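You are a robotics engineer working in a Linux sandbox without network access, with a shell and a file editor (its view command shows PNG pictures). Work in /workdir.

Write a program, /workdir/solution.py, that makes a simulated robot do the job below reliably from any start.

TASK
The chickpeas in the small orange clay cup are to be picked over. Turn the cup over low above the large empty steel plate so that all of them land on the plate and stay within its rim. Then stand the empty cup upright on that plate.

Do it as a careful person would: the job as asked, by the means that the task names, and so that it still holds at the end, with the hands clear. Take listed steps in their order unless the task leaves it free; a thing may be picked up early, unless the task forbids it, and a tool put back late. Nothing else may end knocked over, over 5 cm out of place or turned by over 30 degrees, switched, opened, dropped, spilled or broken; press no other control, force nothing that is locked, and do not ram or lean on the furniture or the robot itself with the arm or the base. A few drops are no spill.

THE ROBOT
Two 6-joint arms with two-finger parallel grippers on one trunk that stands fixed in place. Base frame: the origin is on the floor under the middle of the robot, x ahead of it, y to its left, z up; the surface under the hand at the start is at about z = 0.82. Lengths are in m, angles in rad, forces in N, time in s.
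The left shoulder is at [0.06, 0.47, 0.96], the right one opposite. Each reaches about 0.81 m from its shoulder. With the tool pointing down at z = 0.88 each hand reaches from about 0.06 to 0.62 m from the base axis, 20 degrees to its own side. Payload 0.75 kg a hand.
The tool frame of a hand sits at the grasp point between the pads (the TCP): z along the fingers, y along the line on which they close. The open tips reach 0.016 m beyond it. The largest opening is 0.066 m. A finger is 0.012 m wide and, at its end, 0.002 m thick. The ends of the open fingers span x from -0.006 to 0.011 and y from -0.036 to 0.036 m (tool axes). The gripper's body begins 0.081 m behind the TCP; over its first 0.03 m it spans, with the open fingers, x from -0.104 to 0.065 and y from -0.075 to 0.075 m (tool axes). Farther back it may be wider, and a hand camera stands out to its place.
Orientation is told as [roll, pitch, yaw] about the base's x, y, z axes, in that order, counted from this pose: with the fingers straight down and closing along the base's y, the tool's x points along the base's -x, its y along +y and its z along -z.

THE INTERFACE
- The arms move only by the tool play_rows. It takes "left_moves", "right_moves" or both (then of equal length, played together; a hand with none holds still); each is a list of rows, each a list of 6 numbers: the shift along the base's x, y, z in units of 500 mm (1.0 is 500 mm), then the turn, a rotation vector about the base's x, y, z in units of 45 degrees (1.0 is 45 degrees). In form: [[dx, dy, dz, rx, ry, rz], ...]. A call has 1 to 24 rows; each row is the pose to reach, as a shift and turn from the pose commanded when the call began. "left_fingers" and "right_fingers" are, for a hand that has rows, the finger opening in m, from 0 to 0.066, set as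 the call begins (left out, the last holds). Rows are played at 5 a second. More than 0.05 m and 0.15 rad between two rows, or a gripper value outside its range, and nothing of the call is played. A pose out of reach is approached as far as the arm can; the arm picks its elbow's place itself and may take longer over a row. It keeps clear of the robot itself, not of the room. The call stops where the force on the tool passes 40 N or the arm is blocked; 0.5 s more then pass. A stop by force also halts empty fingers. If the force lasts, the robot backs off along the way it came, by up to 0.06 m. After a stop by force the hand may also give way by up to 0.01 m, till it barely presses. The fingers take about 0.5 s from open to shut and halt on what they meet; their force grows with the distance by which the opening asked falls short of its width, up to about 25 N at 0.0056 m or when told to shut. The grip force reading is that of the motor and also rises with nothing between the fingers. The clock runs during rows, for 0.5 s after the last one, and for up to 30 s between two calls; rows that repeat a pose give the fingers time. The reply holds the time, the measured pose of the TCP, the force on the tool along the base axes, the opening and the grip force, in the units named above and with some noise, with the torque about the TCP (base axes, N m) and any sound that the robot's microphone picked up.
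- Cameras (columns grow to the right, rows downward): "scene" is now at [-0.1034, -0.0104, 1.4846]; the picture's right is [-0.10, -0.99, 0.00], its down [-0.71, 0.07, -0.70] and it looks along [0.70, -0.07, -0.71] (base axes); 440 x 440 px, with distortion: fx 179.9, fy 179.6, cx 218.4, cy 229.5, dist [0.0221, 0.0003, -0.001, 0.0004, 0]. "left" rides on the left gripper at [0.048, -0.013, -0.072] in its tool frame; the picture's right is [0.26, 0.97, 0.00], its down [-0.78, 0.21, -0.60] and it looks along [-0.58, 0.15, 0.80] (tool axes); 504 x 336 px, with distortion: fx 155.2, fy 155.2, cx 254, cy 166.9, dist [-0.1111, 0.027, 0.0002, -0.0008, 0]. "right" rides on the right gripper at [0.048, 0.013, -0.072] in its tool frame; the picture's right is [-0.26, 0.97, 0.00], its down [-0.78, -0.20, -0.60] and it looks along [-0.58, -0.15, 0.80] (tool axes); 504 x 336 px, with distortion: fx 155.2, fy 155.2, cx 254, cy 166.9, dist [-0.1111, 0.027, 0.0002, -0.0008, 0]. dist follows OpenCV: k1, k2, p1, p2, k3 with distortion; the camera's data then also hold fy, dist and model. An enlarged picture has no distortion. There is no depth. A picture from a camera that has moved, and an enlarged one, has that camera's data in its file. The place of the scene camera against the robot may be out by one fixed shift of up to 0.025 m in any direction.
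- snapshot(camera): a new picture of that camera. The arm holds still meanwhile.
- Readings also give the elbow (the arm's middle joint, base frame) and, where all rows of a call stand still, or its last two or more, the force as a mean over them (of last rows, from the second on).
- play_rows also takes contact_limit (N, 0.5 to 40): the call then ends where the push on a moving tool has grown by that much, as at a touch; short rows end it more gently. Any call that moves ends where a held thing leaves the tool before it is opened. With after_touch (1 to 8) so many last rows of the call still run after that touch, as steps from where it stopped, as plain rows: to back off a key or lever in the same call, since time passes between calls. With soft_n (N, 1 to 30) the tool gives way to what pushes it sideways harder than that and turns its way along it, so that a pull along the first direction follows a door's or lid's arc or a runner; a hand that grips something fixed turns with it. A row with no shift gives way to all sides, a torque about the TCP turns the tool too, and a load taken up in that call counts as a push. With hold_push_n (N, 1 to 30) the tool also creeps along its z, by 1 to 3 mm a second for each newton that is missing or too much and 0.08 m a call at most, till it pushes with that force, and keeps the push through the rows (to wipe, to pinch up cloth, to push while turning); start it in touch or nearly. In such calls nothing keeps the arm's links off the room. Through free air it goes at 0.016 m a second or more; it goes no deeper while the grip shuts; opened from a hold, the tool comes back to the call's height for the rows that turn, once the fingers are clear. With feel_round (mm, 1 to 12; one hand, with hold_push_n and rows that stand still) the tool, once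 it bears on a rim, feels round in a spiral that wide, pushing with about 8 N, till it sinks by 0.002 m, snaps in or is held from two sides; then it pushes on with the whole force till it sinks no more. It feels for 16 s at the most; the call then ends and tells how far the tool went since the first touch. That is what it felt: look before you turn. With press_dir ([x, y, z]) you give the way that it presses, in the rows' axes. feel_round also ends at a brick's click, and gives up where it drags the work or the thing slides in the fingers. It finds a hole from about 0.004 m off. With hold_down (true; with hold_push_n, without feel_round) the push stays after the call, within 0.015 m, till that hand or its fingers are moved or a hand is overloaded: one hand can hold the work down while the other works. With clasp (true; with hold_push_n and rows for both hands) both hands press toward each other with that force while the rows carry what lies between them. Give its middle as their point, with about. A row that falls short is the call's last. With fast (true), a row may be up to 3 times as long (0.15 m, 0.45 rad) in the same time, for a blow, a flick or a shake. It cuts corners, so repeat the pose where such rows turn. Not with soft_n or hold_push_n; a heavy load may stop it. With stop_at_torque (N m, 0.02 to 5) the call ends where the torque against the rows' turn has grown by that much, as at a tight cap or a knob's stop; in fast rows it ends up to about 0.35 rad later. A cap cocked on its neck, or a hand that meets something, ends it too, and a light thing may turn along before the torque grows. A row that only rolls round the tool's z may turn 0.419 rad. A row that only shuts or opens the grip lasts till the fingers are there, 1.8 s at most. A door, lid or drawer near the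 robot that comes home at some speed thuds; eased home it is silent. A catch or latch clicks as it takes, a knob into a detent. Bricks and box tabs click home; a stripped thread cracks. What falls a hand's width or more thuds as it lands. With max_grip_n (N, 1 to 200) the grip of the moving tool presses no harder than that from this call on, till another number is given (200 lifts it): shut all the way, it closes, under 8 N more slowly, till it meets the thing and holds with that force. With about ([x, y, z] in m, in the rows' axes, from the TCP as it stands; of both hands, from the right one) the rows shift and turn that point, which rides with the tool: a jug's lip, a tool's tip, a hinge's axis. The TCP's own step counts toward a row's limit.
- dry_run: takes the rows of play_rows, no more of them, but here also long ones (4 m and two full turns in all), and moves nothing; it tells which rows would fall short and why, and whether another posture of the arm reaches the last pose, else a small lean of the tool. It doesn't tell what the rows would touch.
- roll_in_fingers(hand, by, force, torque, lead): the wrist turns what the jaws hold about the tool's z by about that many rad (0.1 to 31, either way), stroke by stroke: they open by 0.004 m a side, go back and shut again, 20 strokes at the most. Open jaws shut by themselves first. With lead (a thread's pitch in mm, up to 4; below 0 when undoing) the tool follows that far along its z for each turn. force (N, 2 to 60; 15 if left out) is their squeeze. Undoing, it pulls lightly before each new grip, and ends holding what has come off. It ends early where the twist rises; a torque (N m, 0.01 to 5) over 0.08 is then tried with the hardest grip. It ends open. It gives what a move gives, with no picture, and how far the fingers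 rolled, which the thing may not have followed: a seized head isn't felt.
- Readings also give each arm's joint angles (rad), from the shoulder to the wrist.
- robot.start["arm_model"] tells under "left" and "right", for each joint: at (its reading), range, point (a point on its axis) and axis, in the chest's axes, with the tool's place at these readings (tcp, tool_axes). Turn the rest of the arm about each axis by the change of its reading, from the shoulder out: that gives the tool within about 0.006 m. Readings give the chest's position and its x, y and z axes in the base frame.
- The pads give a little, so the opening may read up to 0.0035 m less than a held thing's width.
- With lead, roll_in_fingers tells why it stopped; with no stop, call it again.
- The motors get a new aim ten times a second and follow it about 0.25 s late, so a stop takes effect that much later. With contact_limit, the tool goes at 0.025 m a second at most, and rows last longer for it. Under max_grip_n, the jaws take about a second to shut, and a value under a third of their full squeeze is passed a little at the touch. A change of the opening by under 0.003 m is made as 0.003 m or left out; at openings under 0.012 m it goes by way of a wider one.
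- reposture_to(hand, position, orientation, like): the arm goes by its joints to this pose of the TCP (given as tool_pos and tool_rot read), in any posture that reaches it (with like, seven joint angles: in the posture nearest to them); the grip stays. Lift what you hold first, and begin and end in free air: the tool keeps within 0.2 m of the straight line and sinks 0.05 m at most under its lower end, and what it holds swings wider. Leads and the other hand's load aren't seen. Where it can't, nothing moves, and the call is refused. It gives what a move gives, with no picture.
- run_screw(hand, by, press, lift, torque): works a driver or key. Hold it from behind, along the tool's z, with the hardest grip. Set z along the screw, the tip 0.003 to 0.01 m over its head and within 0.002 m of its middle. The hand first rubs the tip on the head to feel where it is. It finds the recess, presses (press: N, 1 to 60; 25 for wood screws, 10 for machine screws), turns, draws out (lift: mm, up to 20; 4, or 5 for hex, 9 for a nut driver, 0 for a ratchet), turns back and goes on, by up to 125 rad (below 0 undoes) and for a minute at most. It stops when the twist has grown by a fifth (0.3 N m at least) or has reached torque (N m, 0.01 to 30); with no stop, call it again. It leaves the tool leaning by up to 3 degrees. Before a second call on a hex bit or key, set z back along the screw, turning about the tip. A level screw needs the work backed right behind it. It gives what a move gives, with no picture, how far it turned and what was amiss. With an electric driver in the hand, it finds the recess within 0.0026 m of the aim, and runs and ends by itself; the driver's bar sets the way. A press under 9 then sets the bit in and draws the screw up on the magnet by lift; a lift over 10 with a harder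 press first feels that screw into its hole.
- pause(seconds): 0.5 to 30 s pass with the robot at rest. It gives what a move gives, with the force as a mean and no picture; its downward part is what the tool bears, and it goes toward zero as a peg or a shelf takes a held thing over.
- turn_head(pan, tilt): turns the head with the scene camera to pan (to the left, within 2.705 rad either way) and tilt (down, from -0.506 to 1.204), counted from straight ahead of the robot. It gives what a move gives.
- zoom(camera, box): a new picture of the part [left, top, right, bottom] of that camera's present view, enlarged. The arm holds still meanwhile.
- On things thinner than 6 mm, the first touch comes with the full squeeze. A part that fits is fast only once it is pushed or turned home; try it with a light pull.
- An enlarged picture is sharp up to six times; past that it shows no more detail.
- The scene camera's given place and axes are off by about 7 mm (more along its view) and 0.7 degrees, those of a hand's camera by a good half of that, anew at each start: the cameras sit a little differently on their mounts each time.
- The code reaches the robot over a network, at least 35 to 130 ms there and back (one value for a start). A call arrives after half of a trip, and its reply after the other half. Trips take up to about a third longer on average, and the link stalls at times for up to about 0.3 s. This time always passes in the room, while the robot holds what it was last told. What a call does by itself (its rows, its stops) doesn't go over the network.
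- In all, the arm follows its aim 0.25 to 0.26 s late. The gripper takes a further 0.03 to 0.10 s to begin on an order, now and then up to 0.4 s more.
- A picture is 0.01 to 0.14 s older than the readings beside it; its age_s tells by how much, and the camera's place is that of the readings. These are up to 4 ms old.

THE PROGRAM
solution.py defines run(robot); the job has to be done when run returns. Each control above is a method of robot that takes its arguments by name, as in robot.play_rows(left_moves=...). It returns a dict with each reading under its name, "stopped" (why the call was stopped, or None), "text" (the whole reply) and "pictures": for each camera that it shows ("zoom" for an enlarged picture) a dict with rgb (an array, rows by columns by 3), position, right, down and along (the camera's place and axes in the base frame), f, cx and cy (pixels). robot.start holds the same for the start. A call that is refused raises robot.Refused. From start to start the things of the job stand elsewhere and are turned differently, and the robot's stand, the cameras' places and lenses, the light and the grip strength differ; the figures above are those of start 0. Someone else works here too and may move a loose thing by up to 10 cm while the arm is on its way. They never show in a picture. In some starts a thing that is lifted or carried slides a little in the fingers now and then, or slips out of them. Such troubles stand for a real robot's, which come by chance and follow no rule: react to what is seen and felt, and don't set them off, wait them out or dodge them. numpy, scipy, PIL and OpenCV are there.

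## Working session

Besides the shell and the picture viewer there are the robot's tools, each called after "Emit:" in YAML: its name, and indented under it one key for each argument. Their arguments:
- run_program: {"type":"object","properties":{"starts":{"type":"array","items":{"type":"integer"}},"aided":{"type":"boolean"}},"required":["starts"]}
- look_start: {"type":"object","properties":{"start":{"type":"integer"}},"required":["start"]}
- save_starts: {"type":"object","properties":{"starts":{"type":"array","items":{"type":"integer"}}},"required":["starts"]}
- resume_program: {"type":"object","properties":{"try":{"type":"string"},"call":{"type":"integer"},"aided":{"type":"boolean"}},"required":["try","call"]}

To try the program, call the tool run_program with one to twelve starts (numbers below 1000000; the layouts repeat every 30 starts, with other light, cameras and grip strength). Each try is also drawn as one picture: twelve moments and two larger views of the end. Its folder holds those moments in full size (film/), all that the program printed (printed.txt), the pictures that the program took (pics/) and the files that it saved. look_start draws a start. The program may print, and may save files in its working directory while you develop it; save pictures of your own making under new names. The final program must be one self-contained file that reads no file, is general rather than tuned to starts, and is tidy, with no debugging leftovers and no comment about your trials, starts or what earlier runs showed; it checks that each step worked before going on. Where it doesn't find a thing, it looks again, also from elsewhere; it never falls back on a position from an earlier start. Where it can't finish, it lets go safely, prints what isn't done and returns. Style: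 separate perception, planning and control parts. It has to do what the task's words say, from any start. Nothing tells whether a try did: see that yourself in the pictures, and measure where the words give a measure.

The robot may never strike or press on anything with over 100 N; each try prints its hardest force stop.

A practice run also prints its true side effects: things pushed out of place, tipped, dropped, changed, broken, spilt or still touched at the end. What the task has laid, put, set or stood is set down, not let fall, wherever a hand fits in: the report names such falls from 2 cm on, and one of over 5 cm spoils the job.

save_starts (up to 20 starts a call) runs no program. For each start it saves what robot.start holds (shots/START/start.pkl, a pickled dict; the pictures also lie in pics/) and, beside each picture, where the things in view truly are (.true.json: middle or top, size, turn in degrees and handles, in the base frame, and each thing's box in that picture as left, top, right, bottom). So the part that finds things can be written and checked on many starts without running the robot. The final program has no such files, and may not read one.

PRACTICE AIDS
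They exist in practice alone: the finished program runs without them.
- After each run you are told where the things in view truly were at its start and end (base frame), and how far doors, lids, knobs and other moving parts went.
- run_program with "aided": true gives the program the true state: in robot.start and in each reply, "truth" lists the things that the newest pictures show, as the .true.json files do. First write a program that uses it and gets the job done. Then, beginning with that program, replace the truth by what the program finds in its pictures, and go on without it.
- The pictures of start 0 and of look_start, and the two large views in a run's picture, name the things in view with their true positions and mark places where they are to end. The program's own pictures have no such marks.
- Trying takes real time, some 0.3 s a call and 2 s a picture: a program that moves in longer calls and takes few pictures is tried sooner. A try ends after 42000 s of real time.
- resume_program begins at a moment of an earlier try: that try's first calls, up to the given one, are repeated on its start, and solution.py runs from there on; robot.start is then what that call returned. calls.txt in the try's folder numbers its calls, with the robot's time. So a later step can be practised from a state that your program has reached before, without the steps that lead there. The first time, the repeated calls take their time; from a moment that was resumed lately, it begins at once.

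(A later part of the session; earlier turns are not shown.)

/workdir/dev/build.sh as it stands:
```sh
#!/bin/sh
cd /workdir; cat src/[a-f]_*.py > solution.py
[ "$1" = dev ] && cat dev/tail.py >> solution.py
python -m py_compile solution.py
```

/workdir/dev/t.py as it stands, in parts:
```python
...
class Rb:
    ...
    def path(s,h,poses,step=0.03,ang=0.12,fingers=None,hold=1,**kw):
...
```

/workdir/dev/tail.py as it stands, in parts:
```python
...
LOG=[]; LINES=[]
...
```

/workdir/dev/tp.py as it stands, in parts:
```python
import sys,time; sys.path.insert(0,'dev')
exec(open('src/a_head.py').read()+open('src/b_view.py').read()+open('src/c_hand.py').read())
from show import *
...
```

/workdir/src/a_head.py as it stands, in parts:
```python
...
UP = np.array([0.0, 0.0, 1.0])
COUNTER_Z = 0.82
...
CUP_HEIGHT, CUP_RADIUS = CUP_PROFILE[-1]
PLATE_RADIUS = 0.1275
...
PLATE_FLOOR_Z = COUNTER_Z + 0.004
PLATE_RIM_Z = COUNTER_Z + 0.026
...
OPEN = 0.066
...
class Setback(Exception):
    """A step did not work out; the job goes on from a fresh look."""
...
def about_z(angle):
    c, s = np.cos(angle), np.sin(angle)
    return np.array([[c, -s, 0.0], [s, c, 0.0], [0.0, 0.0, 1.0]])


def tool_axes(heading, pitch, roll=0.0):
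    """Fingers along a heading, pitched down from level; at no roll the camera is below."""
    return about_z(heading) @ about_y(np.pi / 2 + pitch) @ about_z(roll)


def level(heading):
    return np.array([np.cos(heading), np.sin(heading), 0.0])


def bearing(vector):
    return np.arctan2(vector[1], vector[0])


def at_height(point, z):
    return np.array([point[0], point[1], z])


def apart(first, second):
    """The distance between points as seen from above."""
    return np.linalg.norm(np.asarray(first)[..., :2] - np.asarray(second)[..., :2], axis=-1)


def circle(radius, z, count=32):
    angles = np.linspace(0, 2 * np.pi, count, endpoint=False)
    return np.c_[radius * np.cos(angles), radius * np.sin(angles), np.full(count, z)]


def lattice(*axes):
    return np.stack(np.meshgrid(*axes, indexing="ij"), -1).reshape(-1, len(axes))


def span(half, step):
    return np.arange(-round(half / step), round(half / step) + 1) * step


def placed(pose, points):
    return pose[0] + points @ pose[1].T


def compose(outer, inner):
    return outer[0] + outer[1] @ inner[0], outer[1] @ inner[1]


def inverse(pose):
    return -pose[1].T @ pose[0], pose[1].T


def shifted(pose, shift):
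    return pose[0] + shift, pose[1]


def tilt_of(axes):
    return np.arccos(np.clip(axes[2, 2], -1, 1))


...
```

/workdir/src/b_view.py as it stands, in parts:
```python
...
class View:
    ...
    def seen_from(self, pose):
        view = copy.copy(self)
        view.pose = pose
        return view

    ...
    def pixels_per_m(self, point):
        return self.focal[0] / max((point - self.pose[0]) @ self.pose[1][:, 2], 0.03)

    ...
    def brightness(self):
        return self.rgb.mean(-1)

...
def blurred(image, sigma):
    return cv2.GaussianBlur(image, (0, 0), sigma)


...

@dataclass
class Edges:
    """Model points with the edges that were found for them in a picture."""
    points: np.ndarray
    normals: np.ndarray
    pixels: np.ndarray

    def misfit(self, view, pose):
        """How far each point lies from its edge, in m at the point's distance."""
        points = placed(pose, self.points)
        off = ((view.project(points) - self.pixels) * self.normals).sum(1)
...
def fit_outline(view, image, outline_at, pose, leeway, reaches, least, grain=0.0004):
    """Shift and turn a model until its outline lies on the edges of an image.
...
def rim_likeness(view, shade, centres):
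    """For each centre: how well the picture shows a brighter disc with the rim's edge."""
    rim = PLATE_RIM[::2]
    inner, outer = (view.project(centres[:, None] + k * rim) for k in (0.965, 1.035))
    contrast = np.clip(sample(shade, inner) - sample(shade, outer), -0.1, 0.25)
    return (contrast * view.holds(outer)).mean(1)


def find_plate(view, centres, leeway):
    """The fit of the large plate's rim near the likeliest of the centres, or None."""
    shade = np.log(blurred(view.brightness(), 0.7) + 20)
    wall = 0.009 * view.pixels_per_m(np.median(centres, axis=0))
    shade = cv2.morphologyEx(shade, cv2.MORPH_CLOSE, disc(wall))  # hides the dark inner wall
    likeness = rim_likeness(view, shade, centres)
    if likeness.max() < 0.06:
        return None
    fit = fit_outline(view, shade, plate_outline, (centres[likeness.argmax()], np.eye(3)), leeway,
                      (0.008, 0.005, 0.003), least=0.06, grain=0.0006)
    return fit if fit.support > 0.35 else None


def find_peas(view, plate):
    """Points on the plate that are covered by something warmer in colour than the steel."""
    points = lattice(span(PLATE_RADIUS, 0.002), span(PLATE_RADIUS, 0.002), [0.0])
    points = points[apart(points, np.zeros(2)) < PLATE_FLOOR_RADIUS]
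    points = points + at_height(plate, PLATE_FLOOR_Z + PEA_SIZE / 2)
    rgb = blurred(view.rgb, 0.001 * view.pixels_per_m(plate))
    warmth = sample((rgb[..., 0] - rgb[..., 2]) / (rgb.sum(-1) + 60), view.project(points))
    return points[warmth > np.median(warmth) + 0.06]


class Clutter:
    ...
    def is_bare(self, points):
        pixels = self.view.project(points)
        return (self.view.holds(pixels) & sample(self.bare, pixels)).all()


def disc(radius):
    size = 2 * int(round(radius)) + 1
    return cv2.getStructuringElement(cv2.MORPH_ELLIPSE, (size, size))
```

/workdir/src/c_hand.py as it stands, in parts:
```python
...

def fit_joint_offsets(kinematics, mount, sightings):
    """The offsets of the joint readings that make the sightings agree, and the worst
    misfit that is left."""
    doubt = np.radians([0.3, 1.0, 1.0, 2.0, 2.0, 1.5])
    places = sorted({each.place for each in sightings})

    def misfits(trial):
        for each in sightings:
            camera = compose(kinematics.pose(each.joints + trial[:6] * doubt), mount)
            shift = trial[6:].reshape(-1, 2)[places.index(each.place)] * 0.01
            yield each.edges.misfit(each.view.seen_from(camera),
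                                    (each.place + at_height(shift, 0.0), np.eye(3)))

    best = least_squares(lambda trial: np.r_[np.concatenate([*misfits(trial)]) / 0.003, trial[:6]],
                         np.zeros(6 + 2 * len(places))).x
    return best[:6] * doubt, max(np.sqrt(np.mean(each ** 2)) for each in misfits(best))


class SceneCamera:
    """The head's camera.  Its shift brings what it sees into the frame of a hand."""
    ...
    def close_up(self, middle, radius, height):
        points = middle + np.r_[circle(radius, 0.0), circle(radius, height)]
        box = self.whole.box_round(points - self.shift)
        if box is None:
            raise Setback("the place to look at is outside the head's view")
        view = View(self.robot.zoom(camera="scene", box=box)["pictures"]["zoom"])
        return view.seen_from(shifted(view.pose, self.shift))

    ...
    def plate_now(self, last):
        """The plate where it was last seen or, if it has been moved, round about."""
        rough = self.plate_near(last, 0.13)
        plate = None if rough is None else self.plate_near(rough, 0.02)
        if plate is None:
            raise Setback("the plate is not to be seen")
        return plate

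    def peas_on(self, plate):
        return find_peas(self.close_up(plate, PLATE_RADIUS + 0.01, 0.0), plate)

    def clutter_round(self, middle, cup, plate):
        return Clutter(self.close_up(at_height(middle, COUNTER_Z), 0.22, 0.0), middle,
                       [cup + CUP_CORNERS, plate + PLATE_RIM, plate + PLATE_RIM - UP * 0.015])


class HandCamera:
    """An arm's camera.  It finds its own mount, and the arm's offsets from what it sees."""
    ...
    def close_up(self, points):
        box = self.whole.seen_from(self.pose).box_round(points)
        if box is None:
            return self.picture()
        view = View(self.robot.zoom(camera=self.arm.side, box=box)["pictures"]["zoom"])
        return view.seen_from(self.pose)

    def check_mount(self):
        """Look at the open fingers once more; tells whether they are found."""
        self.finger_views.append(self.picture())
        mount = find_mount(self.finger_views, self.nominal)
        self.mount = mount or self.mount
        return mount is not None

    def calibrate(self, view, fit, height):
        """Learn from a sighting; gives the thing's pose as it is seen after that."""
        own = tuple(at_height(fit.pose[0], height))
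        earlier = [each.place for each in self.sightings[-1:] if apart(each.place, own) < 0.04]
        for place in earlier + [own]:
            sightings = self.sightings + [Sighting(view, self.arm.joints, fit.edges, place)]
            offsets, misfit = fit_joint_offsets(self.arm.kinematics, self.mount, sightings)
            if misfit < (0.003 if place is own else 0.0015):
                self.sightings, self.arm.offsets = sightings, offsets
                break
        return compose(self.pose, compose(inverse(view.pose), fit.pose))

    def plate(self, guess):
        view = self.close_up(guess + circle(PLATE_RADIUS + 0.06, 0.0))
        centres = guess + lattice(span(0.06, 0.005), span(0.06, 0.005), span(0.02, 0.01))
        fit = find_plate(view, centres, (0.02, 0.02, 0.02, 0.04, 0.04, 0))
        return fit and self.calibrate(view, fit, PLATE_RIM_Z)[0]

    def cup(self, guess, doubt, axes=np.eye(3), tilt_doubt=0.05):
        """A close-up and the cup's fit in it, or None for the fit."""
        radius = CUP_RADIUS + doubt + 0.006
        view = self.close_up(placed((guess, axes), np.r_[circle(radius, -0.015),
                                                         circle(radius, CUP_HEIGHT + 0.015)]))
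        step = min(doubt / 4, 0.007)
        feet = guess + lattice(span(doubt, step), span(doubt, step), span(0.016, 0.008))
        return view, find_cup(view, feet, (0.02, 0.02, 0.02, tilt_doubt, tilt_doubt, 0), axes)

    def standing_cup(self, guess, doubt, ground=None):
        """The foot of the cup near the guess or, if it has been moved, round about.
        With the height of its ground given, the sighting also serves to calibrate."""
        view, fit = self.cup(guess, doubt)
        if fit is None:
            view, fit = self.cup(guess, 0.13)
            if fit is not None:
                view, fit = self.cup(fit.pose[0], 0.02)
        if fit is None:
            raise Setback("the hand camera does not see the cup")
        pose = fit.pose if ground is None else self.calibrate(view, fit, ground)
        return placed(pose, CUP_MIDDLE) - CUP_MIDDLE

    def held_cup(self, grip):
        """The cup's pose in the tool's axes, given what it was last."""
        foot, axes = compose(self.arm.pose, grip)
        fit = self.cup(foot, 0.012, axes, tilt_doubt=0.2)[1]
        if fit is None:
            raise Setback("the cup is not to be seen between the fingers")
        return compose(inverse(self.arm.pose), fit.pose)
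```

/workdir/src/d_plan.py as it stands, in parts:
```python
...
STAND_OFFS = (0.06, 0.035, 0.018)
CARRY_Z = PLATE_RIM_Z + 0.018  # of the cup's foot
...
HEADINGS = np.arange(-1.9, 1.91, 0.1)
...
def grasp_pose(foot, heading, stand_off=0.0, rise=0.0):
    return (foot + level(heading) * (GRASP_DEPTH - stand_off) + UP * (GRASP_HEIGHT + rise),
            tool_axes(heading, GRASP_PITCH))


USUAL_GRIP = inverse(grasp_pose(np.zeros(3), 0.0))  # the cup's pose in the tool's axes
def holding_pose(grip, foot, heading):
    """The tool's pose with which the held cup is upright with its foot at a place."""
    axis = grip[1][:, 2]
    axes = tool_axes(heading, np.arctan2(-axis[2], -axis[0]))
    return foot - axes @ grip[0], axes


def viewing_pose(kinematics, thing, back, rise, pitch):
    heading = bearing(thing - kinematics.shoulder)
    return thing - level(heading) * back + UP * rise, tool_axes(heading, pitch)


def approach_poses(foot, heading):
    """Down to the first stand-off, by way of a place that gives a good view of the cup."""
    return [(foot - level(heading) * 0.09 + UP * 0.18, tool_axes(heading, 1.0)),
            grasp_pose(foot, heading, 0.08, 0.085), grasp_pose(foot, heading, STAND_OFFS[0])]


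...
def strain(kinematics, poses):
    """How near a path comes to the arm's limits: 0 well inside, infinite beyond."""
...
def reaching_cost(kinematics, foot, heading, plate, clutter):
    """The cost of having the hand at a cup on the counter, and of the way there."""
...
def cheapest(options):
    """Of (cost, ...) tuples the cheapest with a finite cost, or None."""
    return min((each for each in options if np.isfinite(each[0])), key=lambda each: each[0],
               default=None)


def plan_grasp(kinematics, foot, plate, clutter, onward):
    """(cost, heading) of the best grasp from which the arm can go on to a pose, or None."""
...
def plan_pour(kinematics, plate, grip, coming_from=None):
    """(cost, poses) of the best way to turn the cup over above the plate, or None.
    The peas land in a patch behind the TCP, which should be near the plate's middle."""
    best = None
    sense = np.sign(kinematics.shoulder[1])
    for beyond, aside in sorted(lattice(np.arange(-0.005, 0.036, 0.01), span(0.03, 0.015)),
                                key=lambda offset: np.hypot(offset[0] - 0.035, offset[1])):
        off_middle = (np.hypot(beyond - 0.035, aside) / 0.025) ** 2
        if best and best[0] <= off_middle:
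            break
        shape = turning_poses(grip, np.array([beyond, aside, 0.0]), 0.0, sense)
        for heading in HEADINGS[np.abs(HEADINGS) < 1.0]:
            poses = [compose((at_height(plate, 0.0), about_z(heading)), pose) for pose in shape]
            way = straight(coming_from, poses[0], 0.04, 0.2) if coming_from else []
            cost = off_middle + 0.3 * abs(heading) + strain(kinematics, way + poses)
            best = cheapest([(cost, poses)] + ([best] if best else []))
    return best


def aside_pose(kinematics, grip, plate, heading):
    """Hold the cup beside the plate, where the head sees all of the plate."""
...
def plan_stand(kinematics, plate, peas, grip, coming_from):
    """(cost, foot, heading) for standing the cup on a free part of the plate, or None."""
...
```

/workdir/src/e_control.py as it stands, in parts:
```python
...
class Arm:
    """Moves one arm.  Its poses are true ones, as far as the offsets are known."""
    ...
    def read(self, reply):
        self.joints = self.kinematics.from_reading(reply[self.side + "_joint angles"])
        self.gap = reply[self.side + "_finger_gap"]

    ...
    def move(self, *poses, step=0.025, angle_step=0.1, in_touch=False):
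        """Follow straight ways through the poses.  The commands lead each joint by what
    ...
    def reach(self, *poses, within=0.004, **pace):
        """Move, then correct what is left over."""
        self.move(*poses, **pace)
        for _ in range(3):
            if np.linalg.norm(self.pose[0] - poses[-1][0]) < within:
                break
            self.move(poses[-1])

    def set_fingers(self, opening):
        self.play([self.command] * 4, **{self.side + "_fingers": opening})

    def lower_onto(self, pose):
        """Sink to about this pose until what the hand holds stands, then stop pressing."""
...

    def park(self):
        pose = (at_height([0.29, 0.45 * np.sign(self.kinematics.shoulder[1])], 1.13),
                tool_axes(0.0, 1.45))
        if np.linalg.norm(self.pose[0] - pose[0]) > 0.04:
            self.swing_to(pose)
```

View /workdir/pics/a.png

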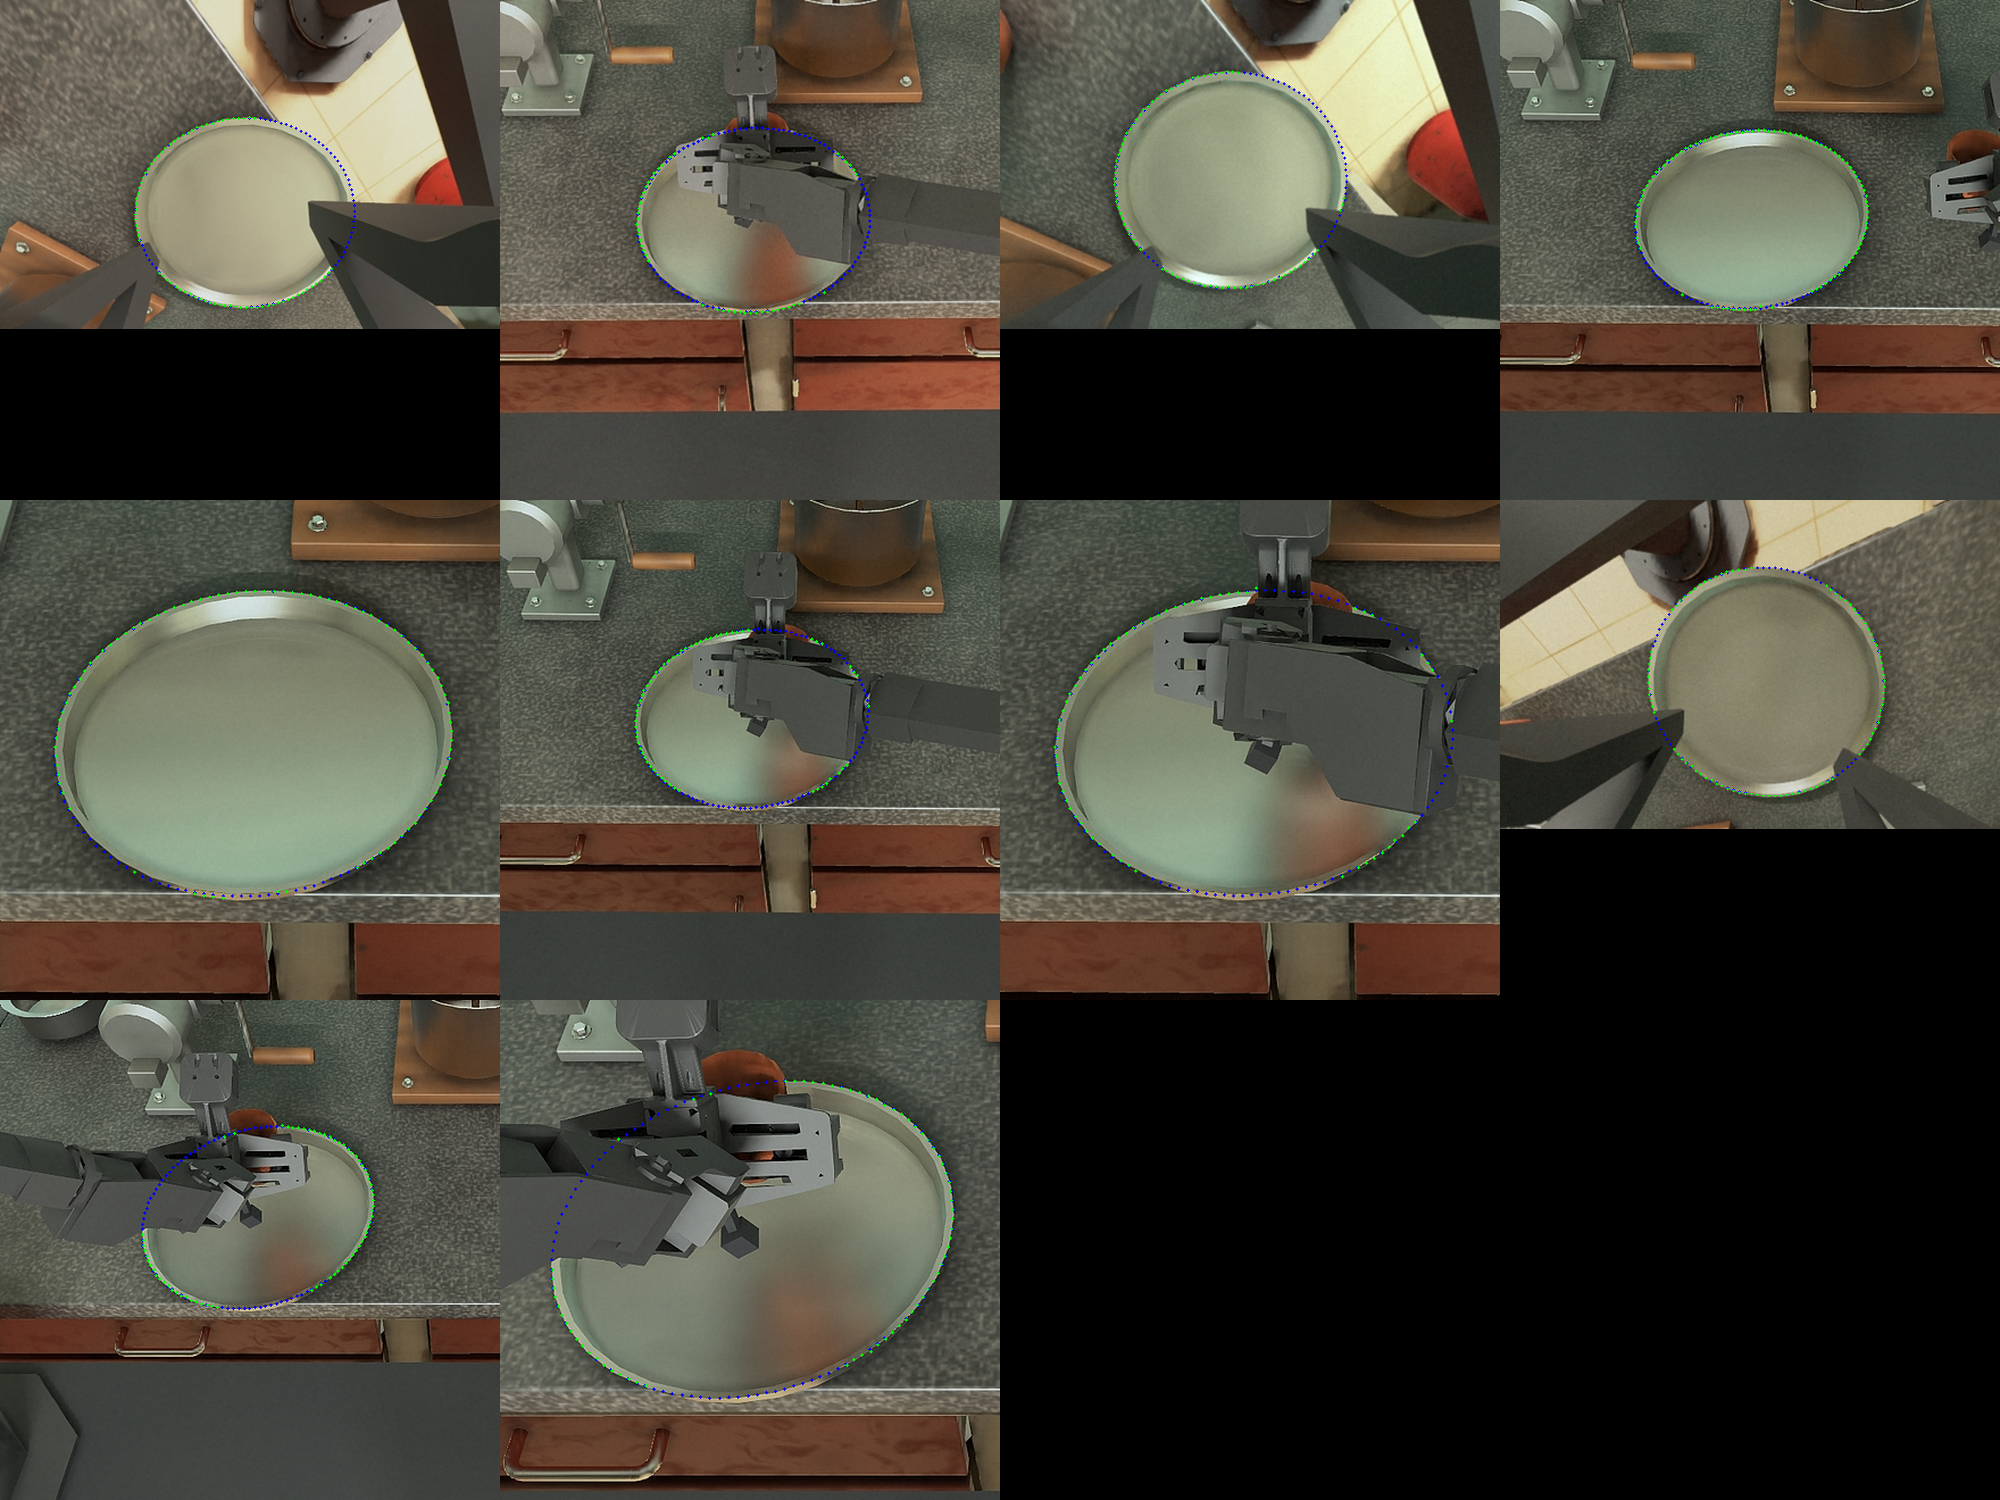

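```bash
cd /workdir && cat > dev/ed.py <<'E'
def sub(f,a,b):
    f='/workdir/'+f; s=open(f).read(); assert s.count(a)>=1,(f,a); open(f,'w').write(s.replace(a,b))
def between(f,a,b,new):
    f='/workdir/'+f; s=open(f).read(); i=s.index(a); j=len(s) if b is None else s.index(b,i); open(f,'w').write(s[:i]+new+s[j:])
E
python - <<'E'
import sys; sys.path.insert(0,'dev')
from ed import *
between('src/b_view.py','def find_plate','def find_peas','''def find_plate(view, centres, leeway):
    """The fit of the large plate's rim near the likeliest of the centres, or None."""
    shade = np.log(blurred(view.brightness(), 0.7) + 20)
    wall = 0.009 * view.pixels_per_m(np.median(centres, axis=0))
    filled = cv2.morphologyEx(shade, cv2.MORPH_CLOSE, disc(wall))  # hides the dark inner wall
    likeness = rim_likeness(view, filled, centres)
    if likeness.max() < 0.06:
        return None
    pose = (centres[likeness.argmax()], np.eye(3))
    for image, reaches in ((filled, (0.008, 0.005)), (shade, (0.003, 0.002))):
        fit = fit_outline(view, image, plate_outline, pose, leeway, reaches, 0.06, grain=0.0006)
        pose = fit.pose
    return fit if fit.support > 0.35 else None


''')
between('src/c_hand.py','@dataclass\nclass Sighting','def fit_joint_offsets','''@dataclass
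class Sighting:
    """An upright thing of known height as a hand camera saw it."""
    view: View
    joints: np.ndarray
    fit: Fit
    place: tuple  # roughly where it stands; the same for all sightings until it is moved


''')
sub('src/c_hand.py','''            yield each.edges.misfit(each.view.seen_from(camera),
                                    (each.place + at_height(shift, 0.0), np.eye(3)))''','''            yield each.fit.edges.misfit(each.view.seen_from(camera),
                                        (each.place + at_height(shift, 0.0), np.eye(3)))''')
between('src/c_hand.py','    def calibrate','    def cup(self','''    def calibrate(self, view, fit, height):
        """Learn from a thing that is known to stand upright at a height."""
        own = tuple(at_height(fit.pose[0], height))
        earlier = [each.place for each in self.sightings[-1:] if apart(each.place, own) < 0.04]
        for place in earlier + [own]:
            sighting = Sighting(view, self.arm.joints, fit, place)
            offsets, misfit = fit_joint_offsets(self.arm.kinematics, self.mount,
                                                self.sightings + [sighting])
            if misfit < (0.003 if place is own else 0.0015):
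                self.sightings.append(sighting)
                self.arm.offsets = offsets
                break
        return sighting

    def pose_in(self, sighting):
        """The pose of a sighted thing by all that has been learnt since."""
        tool = self.arm.kinematics.pose(sighting.joints + self.arm.offsets)
        seen = compose(inverse(sighting.view.pose), sighting.fit.pose)
        return compose(compose(tool, self.mount), seen)

    def sight_plate(self, guess):
        view = self.close_up(guess + circle(PLATE_RADIUS + 0.06, 0.0))
        centres = guess + lattice(span(0.06, 0.005), span(0.06, 0.005), span(0.02, 0.01))
        fit = find_plate(view, centres, (0.02, 0.02, 0.02, 0.04, 0.04, 0))
        if fit is None:
            raise Setback("the hand camera does not see the plate")
        return self.calibrate(view, fit, PLATE_RIM_Z)

''')
sub('src/c_hand.py','pose = fit.pose if ground is None else self.calibrate(view, fit, ground)','pose = fit.pose if ground is None else self.pose_in(self.calibrate(view, fit, ground))')
sub('src/c_hand.py','''    def held_cup(self, grip):''','''    def sees_peas_in_cup(self, guess):
        """Looking down into the cup: is there anything paler than clay on its bottom?"""
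        view, fit = self.cup(guess, 0.04, tilt_doubt=0.02)
        if fit is None:
            raise Setback("the hand camera does not see the cup")
        self.close_up(placed(fit.pose, circle(CUP_RADIUS, CUP_HEIGHT)))
        return False

    def held_cup(self, grip):''')
between('src/d_plan.py','def viewing_pose','def approach_poses','''def viewing_pose(kinematics, thing, choices):
    """The first of the choices (distance short of a thing, rise, pitch) that is in reach."""
    heading = bearing(thing - kinematics.shoulder)
    for back, rise, pitch in choices:
        pose = (thing - level(heading) * back + UP * rise, tool_axes(heading, pitch))
        if strain(kinematics, [pose]) < 0.6:
            return pose
    return None


PLATE_VIEWS = [(back, 0.19, 1.55 - 2 * back) for back in (0.09, 0.12, 0.15, 0.18, 0.21, 0.24)]
CUP_VIEWS = [(0.13, 0.185, 1.2), (0.16, 0.185, 1.1), (0.19, 0.185, 1.0)]
INSIDE_VIEWS = [(-0.035, 0.17, 1.57), (-0.02, 0.15, 1.5)]


''')
sub('src/d_plan.py','''    for beyond, aside in sorted(lattice(np.arange(-0.005, 0.036, 0.01), span(0.03, 0.015)),
                                key=lambda offset: np.hypot(offset[0] - 0.035, offset[1])):
        off_middle = (np.hypot(beyond - 0.035, aside) / 0.025) ** 2''','''    for beyond, aside in sorted(lattice([0.0, 0.01, 0.02], span(0.03, 0.01)),
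                                key=lambda offset: np.hypot(offset[0] - 0.02, offset[1])):
        off_middle = (np.hypot(beyond - 0.02, aside) / 0.02) ** 2''')
sub('src/d_plan.py','which should be near the plate\'s middle','which is to lie short of the plate\'s middle')
open('src/d_plan.py','a').write('''def plan_handover(giver, taker, cup, plate, clutter, onward):
    """(cost, foot, heading) for standing the cup on the counter where the other arm can
    take it and go on to a pose, or None."""
    best = None
    feet = at_height(cup, COUNTER_Z) + lattice(span(0.21, 0.03), span(0.3, 0.03), [0.0])
    for foot in feet[apart(feet, plate) > PLATE_RADIUS + 0.055]:
        if not clutter.is_bare(foot + np.r_[circle(0.025, 0.0, 8), circle(0.05, 0.0, 16)]):
            continue
        taking = plan_grasp(taker, foot, plate, clutter, onward)
        if taking is None:
            continue
        for heading in HEADINGS[::2]:
            cost = taking[0] + reaching_cost(giver, foot, heading, plate, clutter)
            best = cheapest([(cost + 3 * apart(foot, cup), foot, heading)] + ([best] if best else []))
    return best


''')
sub('src/e_control.py','''    def park(self):''','''    def back_off(self):
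        """Draw the open fingers back from round a cup, and up."""
        behind = -level(self.heading)
        self.move(shifted(self.pose, behind * 0.03 + UP * 0.008), step=0.008)
        self.move(shifted(self.pose, behind * 0.04 + UP * 0.07), step=0.02)

    def park(self):''')
E
cat > src/f_job.py <<'E'
# ----------------------------------------------------------------------- the job

class Job:
    ATTEMPTS = 6

    def __init__(self, robot):
        self.scene = SceneCamera(robot)
        self.arms = [Arm(robot, side) for side in ("right", "left")]
        self.cameras = {arm: HandCamera(robot, arm) for arm in self.arms}
        self.arm = self.arms[0]
        self.plate = self.cup = self.clutter = None
        self.grip = None  # the cup's pose in the tool's axes while it is held
        self.poured = False

    @property
    def camera(self):
        return self.cameras[self.arm]

    def do(self):
        """Work from fresh looks until the job is done; gives what is left undone."""
        for _ in range(self.ATTEMPTS):
            try:
                self.survey()
                if self.attempt():
                    return []
            except Setback as setback:
                print("Setback:", setback)
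                self.let_go()
        return ["standing the cup on the plate"] + ["pouring the chickpeas"] * (not self.poured)

    def attempt(self):
        pours = {arm: plan_pour(arm.kinematics, self.plate, USUAL_GRIP) for arm in self.arms}
        pours = {arm: pour for arm, pour in pours.items() if pour}
        if not pours:
            raise Setback("the plate is out of reach")
        options = []
        for arm, (cost, poses) in pours.items():
            grasp = plan_grasp(arm.kinematics, self.cup, self.plate, self.clutter, poses[0])
            if grasp:
                options.append((cost + grasp[0], arm, poses[0]))
        if not options:
            taker = min(pours, key=lambda arm: pours[arm][0])
            self.hand_over(taker, pours[taker][1][0])
            return False
        _, self.arm, onward = cheapest(options)
        by_head, sighting = self.look_at_plate()
        self.pick_up(onward)
        self.tie_scene_to_hand(by_head, sighting)
        if not self.poured:
            self.pour()
        self.stand_on_plate()
        return self.inspect()

    def survey(self):
        for arm in self.arms:
            arm.park()
        self.plate, self.cup = self.scene.survey()
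        self.clutter = self.scene.clutter_round(self.cup, self.cup, self.plate)

    def move_to_view(self, thing, choices):
        pose = viewing_pose(self.arm.kinematics, thing, choices)
        if pose is None:
            raise Setback(f"the {self.arm.side} hand cannot get a view")
        self.arm.move(pose, step=0.04)

    def look_at_plate(self):
        """Where the head's camera alone puts the plate, and the hand's sighting of it."""
        self.move_to_view(self.plate, PLATE_VIEWS)
        self.camera.check_mount()
        self.plate = self.scene.plate_now(self.plate)
        by_head, sighting = self.plate - self.scene.shift, self.camera.sight_plate(self.plate)
        self.tie_scene_to_hand(by_head, sighting)
        return by_head, sighting

    def tie_scene_to_hand(self, by_head, sighting):
        shift = at_height(self.camera.pose_in(sighting)[0] - by_head - self.scene.shift, 0.0)
        self.scene.shift += shift
        self.clutter.view.pose = shifted(self.clutter.view.pose, shift)
        self.plate = self.plate + shift
        if self.grip is None:
            self.cup = self.cup + shift

    def pick_up(self, onward):
        arm, camera = self.arm, self.camera
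        ground = PLATE_FLOOR_Z if apart(self.cup, self.plate) < PLATE_RADIUS else COUNTER_Z
        self.move_to_view(self.cup, CUP_VIEWS)
        camera.check_mount()
        self.cup = camera.standing_cup(self.cup, 0.03, ground)
        grasp = plan_grasp(arm.kinematics, self.cup, self.plate, self.clutter, onward)
        if grasp is None:
            raise Setback(f"the cup is out of the {arm.side} arm's reach")
        heading = grasp[1]
        arm.move(*approach_poses(self.cup, heading)[:2])
        if not camera.check_mount():
            raise Setback("the hand camera does not see the fingers")
        self.cup = camera.standing_cup(self.cup, 0.02, ground)
        arm.move(approach_poses(self.cup, heading)[2], step=0.015)
        self.cup = camera.standing_cup(self.cup, 0.012, ground)
        for stand_off in (*STAND_OFFS[1:], 0.0):
            for _ in range(3):
                arm.move(grasp_pose(self.cup, heading, stand_off), step=0.007)
                self.cup = camera.standing_cup(self.cup, 0.012)
                off = about_z(-heading) @ (arm.pose[0] - grasp_pose(self.cup, heading, stand_off)[0])
                if (np.abs(off) < (0.004, 0.002, 0.004)).all():
                    break
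        self.grip = compose(inverse(arm.pose), (self.cup, np.eye(3)))
        arm.set_fingers(0.0)
        self.check_grip()
        arm.reach(holding_pose(self.grip, at_height(self.cup, CARRY_Z), heading), step=0.012,
                  within=0.006)
        self.check_grip()

    def holds_cup(self):
        return self.grip is not None and 0.035 < self.arm.gap < 0.064

    def check_grip(self):
        if not self.holds_cup():
            raise Setback("the fingers do not hold the cup")
        self.grip = self.camera.held_cup(self.grip)

    def hand_over(self, taker, onward):
        """Bring the cup with one arm to where the other, which reaches the plate, can take it."""
        self.arm = next(arm for arm in self.arms if arm is not taker)
        between = self.scene.clutter_round(0.7 * self.cup + 0.3 * self.plate, self.cup, self.plate)
        plan = plan_handover(self.arm.kinematics, taker.kinematics, self.cup, self.plate, between,
                             onward)
        if plan is None:
            raise Setback("no arm reaches both the cup and the plate")
        _, foot, heading = plan
        self.pick_up(grasp_pose(at_height(foot, CARRY_Z), heading))
        self.set_down(foot, heading)

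    def pour(self):
        arm = self.arm
        self.plate = self.scene.plate_now(self.plate)
        for _ in range(4):
            plan = plan_pour(arm.kinematics, self.plate, self.grip, arm.pose)
            if plan is None:
                raise Setback(f"the plate is out of the {arm.side} arm's reach")
            poses, aimed_at = plan[1], self.plate
            arm.reach(poses[0], step=0.018)
            self.check_grip()
            self.plate = self.scene.plate_now(self.plate)
            if apart(self.plate, aimed_at) < 0.01:
                break
        arm.reach(*poses[1:7])
        arm.move(*poses[7:13], angle_step=0.07)
        arm.move(*poses[13:], angle_step=0.07)
        self.check_grip()
        self.poured = tilt_of(arm.pose[1] @ self.grip[1]) > np.radians(120)
        arm.move(*poses[-2:11:-1], *[(at_height(p, max(p[2], poses[0][0][2])), axes)
                                      for p, axes in poses[11::-1]])
        self.check_grip()

    def stand_on_plate(self):
        arm = self.arm
        arm.move(aside_pose(arm.kinematics, self.grip, self.plate, arm.heading))
        self.plate = self.scene.plate_now(self.plate)
        peas = self.scene.peas_on(self.plate)
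        self.check_grip()
        plan = plan_stand(arm.kinematics, self.plate, peas, self.grip, arm.pose)
        if plan is None:
            raise Setback("no free part of the plate is in reach")
        self.set_down(*plan[1:])

    def set_down(self, foot, heading):
        arm = self.arm
        arm.move(holding_pose(self.grip, at_height(foot, CARRY_Z), heading))
        self.check_grip()
        arm.reach(holding_pose(self.grip, foot + UP * 0.012, heading), step=0.01)
        arm.lower_onto(holding_pose(self.grip, foot, heading))
        self.cup = compose(arm.pose, self.grip)[0]
        arm.set_fingers(OPEN)
        self.grip = None
        arm.back_off()

    def inspect(self):
        """Is the cup upright on the plate, and empty?"""
        fit = self.camera.cup(self.cup, 0.02, tilt_doubt=0.15)[1]
        if fit is None or tilt_of(fit.pose[1]) > np.radians(8):
            raise Setback("the cup does not stand upright")
        self.arm.move(approach_poses(self.cup, self.arm.heading)[0])
        for arm in sorted(self.arms, key=lambda arm: arm is not self.arm):
            pose = viewing_pose(arm.kinematics, self.cup, INSIDE_VIEWS)
            if pose:
                arm.move(pose, step=0.04)
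                self.poured = not self.cameras[arm].sees_peas_in_cup(self.cup)
                arm.park()
                break
            arm.park()
        self.scene.peas_on(self.scene.plate_now(self.plate))
        return self.poured

    def let_go(self):
        """Get the hand empty and clear."""
        try:
            if self.holds_cup():
                self.set_down(self.cup, self.arm.heading)
            elif self.arm.pose[0][2] < COUNTER_Z + 0.15:
                self.arm.set_fingers(OPEN)
                self.grip = None
                self.arm.back_off()
        except Setback as setback:
            print("Setback:", setback)


def run(robot):
    undone = Job(robot).do()
    print("Not done: " + ", ".join(undone) if undone else "Done.")
E
cat >> dev/tail.py <<'E'
LAGS=[]
_play=Arm.play
def _pl(s,commands,**k):
    j0=s.joints; _play(s,commands,**k); LAGS.append((s.side,j0,s.joints,s.command,s.way.copy(),s.gap,len(LOG)-1))
Arm.play=_pl
_run2=run
def run(robot):
    try: _run2(robot)
    finally: pickle.dump(LAGS,open('lags.pkl','wb'))
E
dev/build.sh dev
```

```text
(no output)
```

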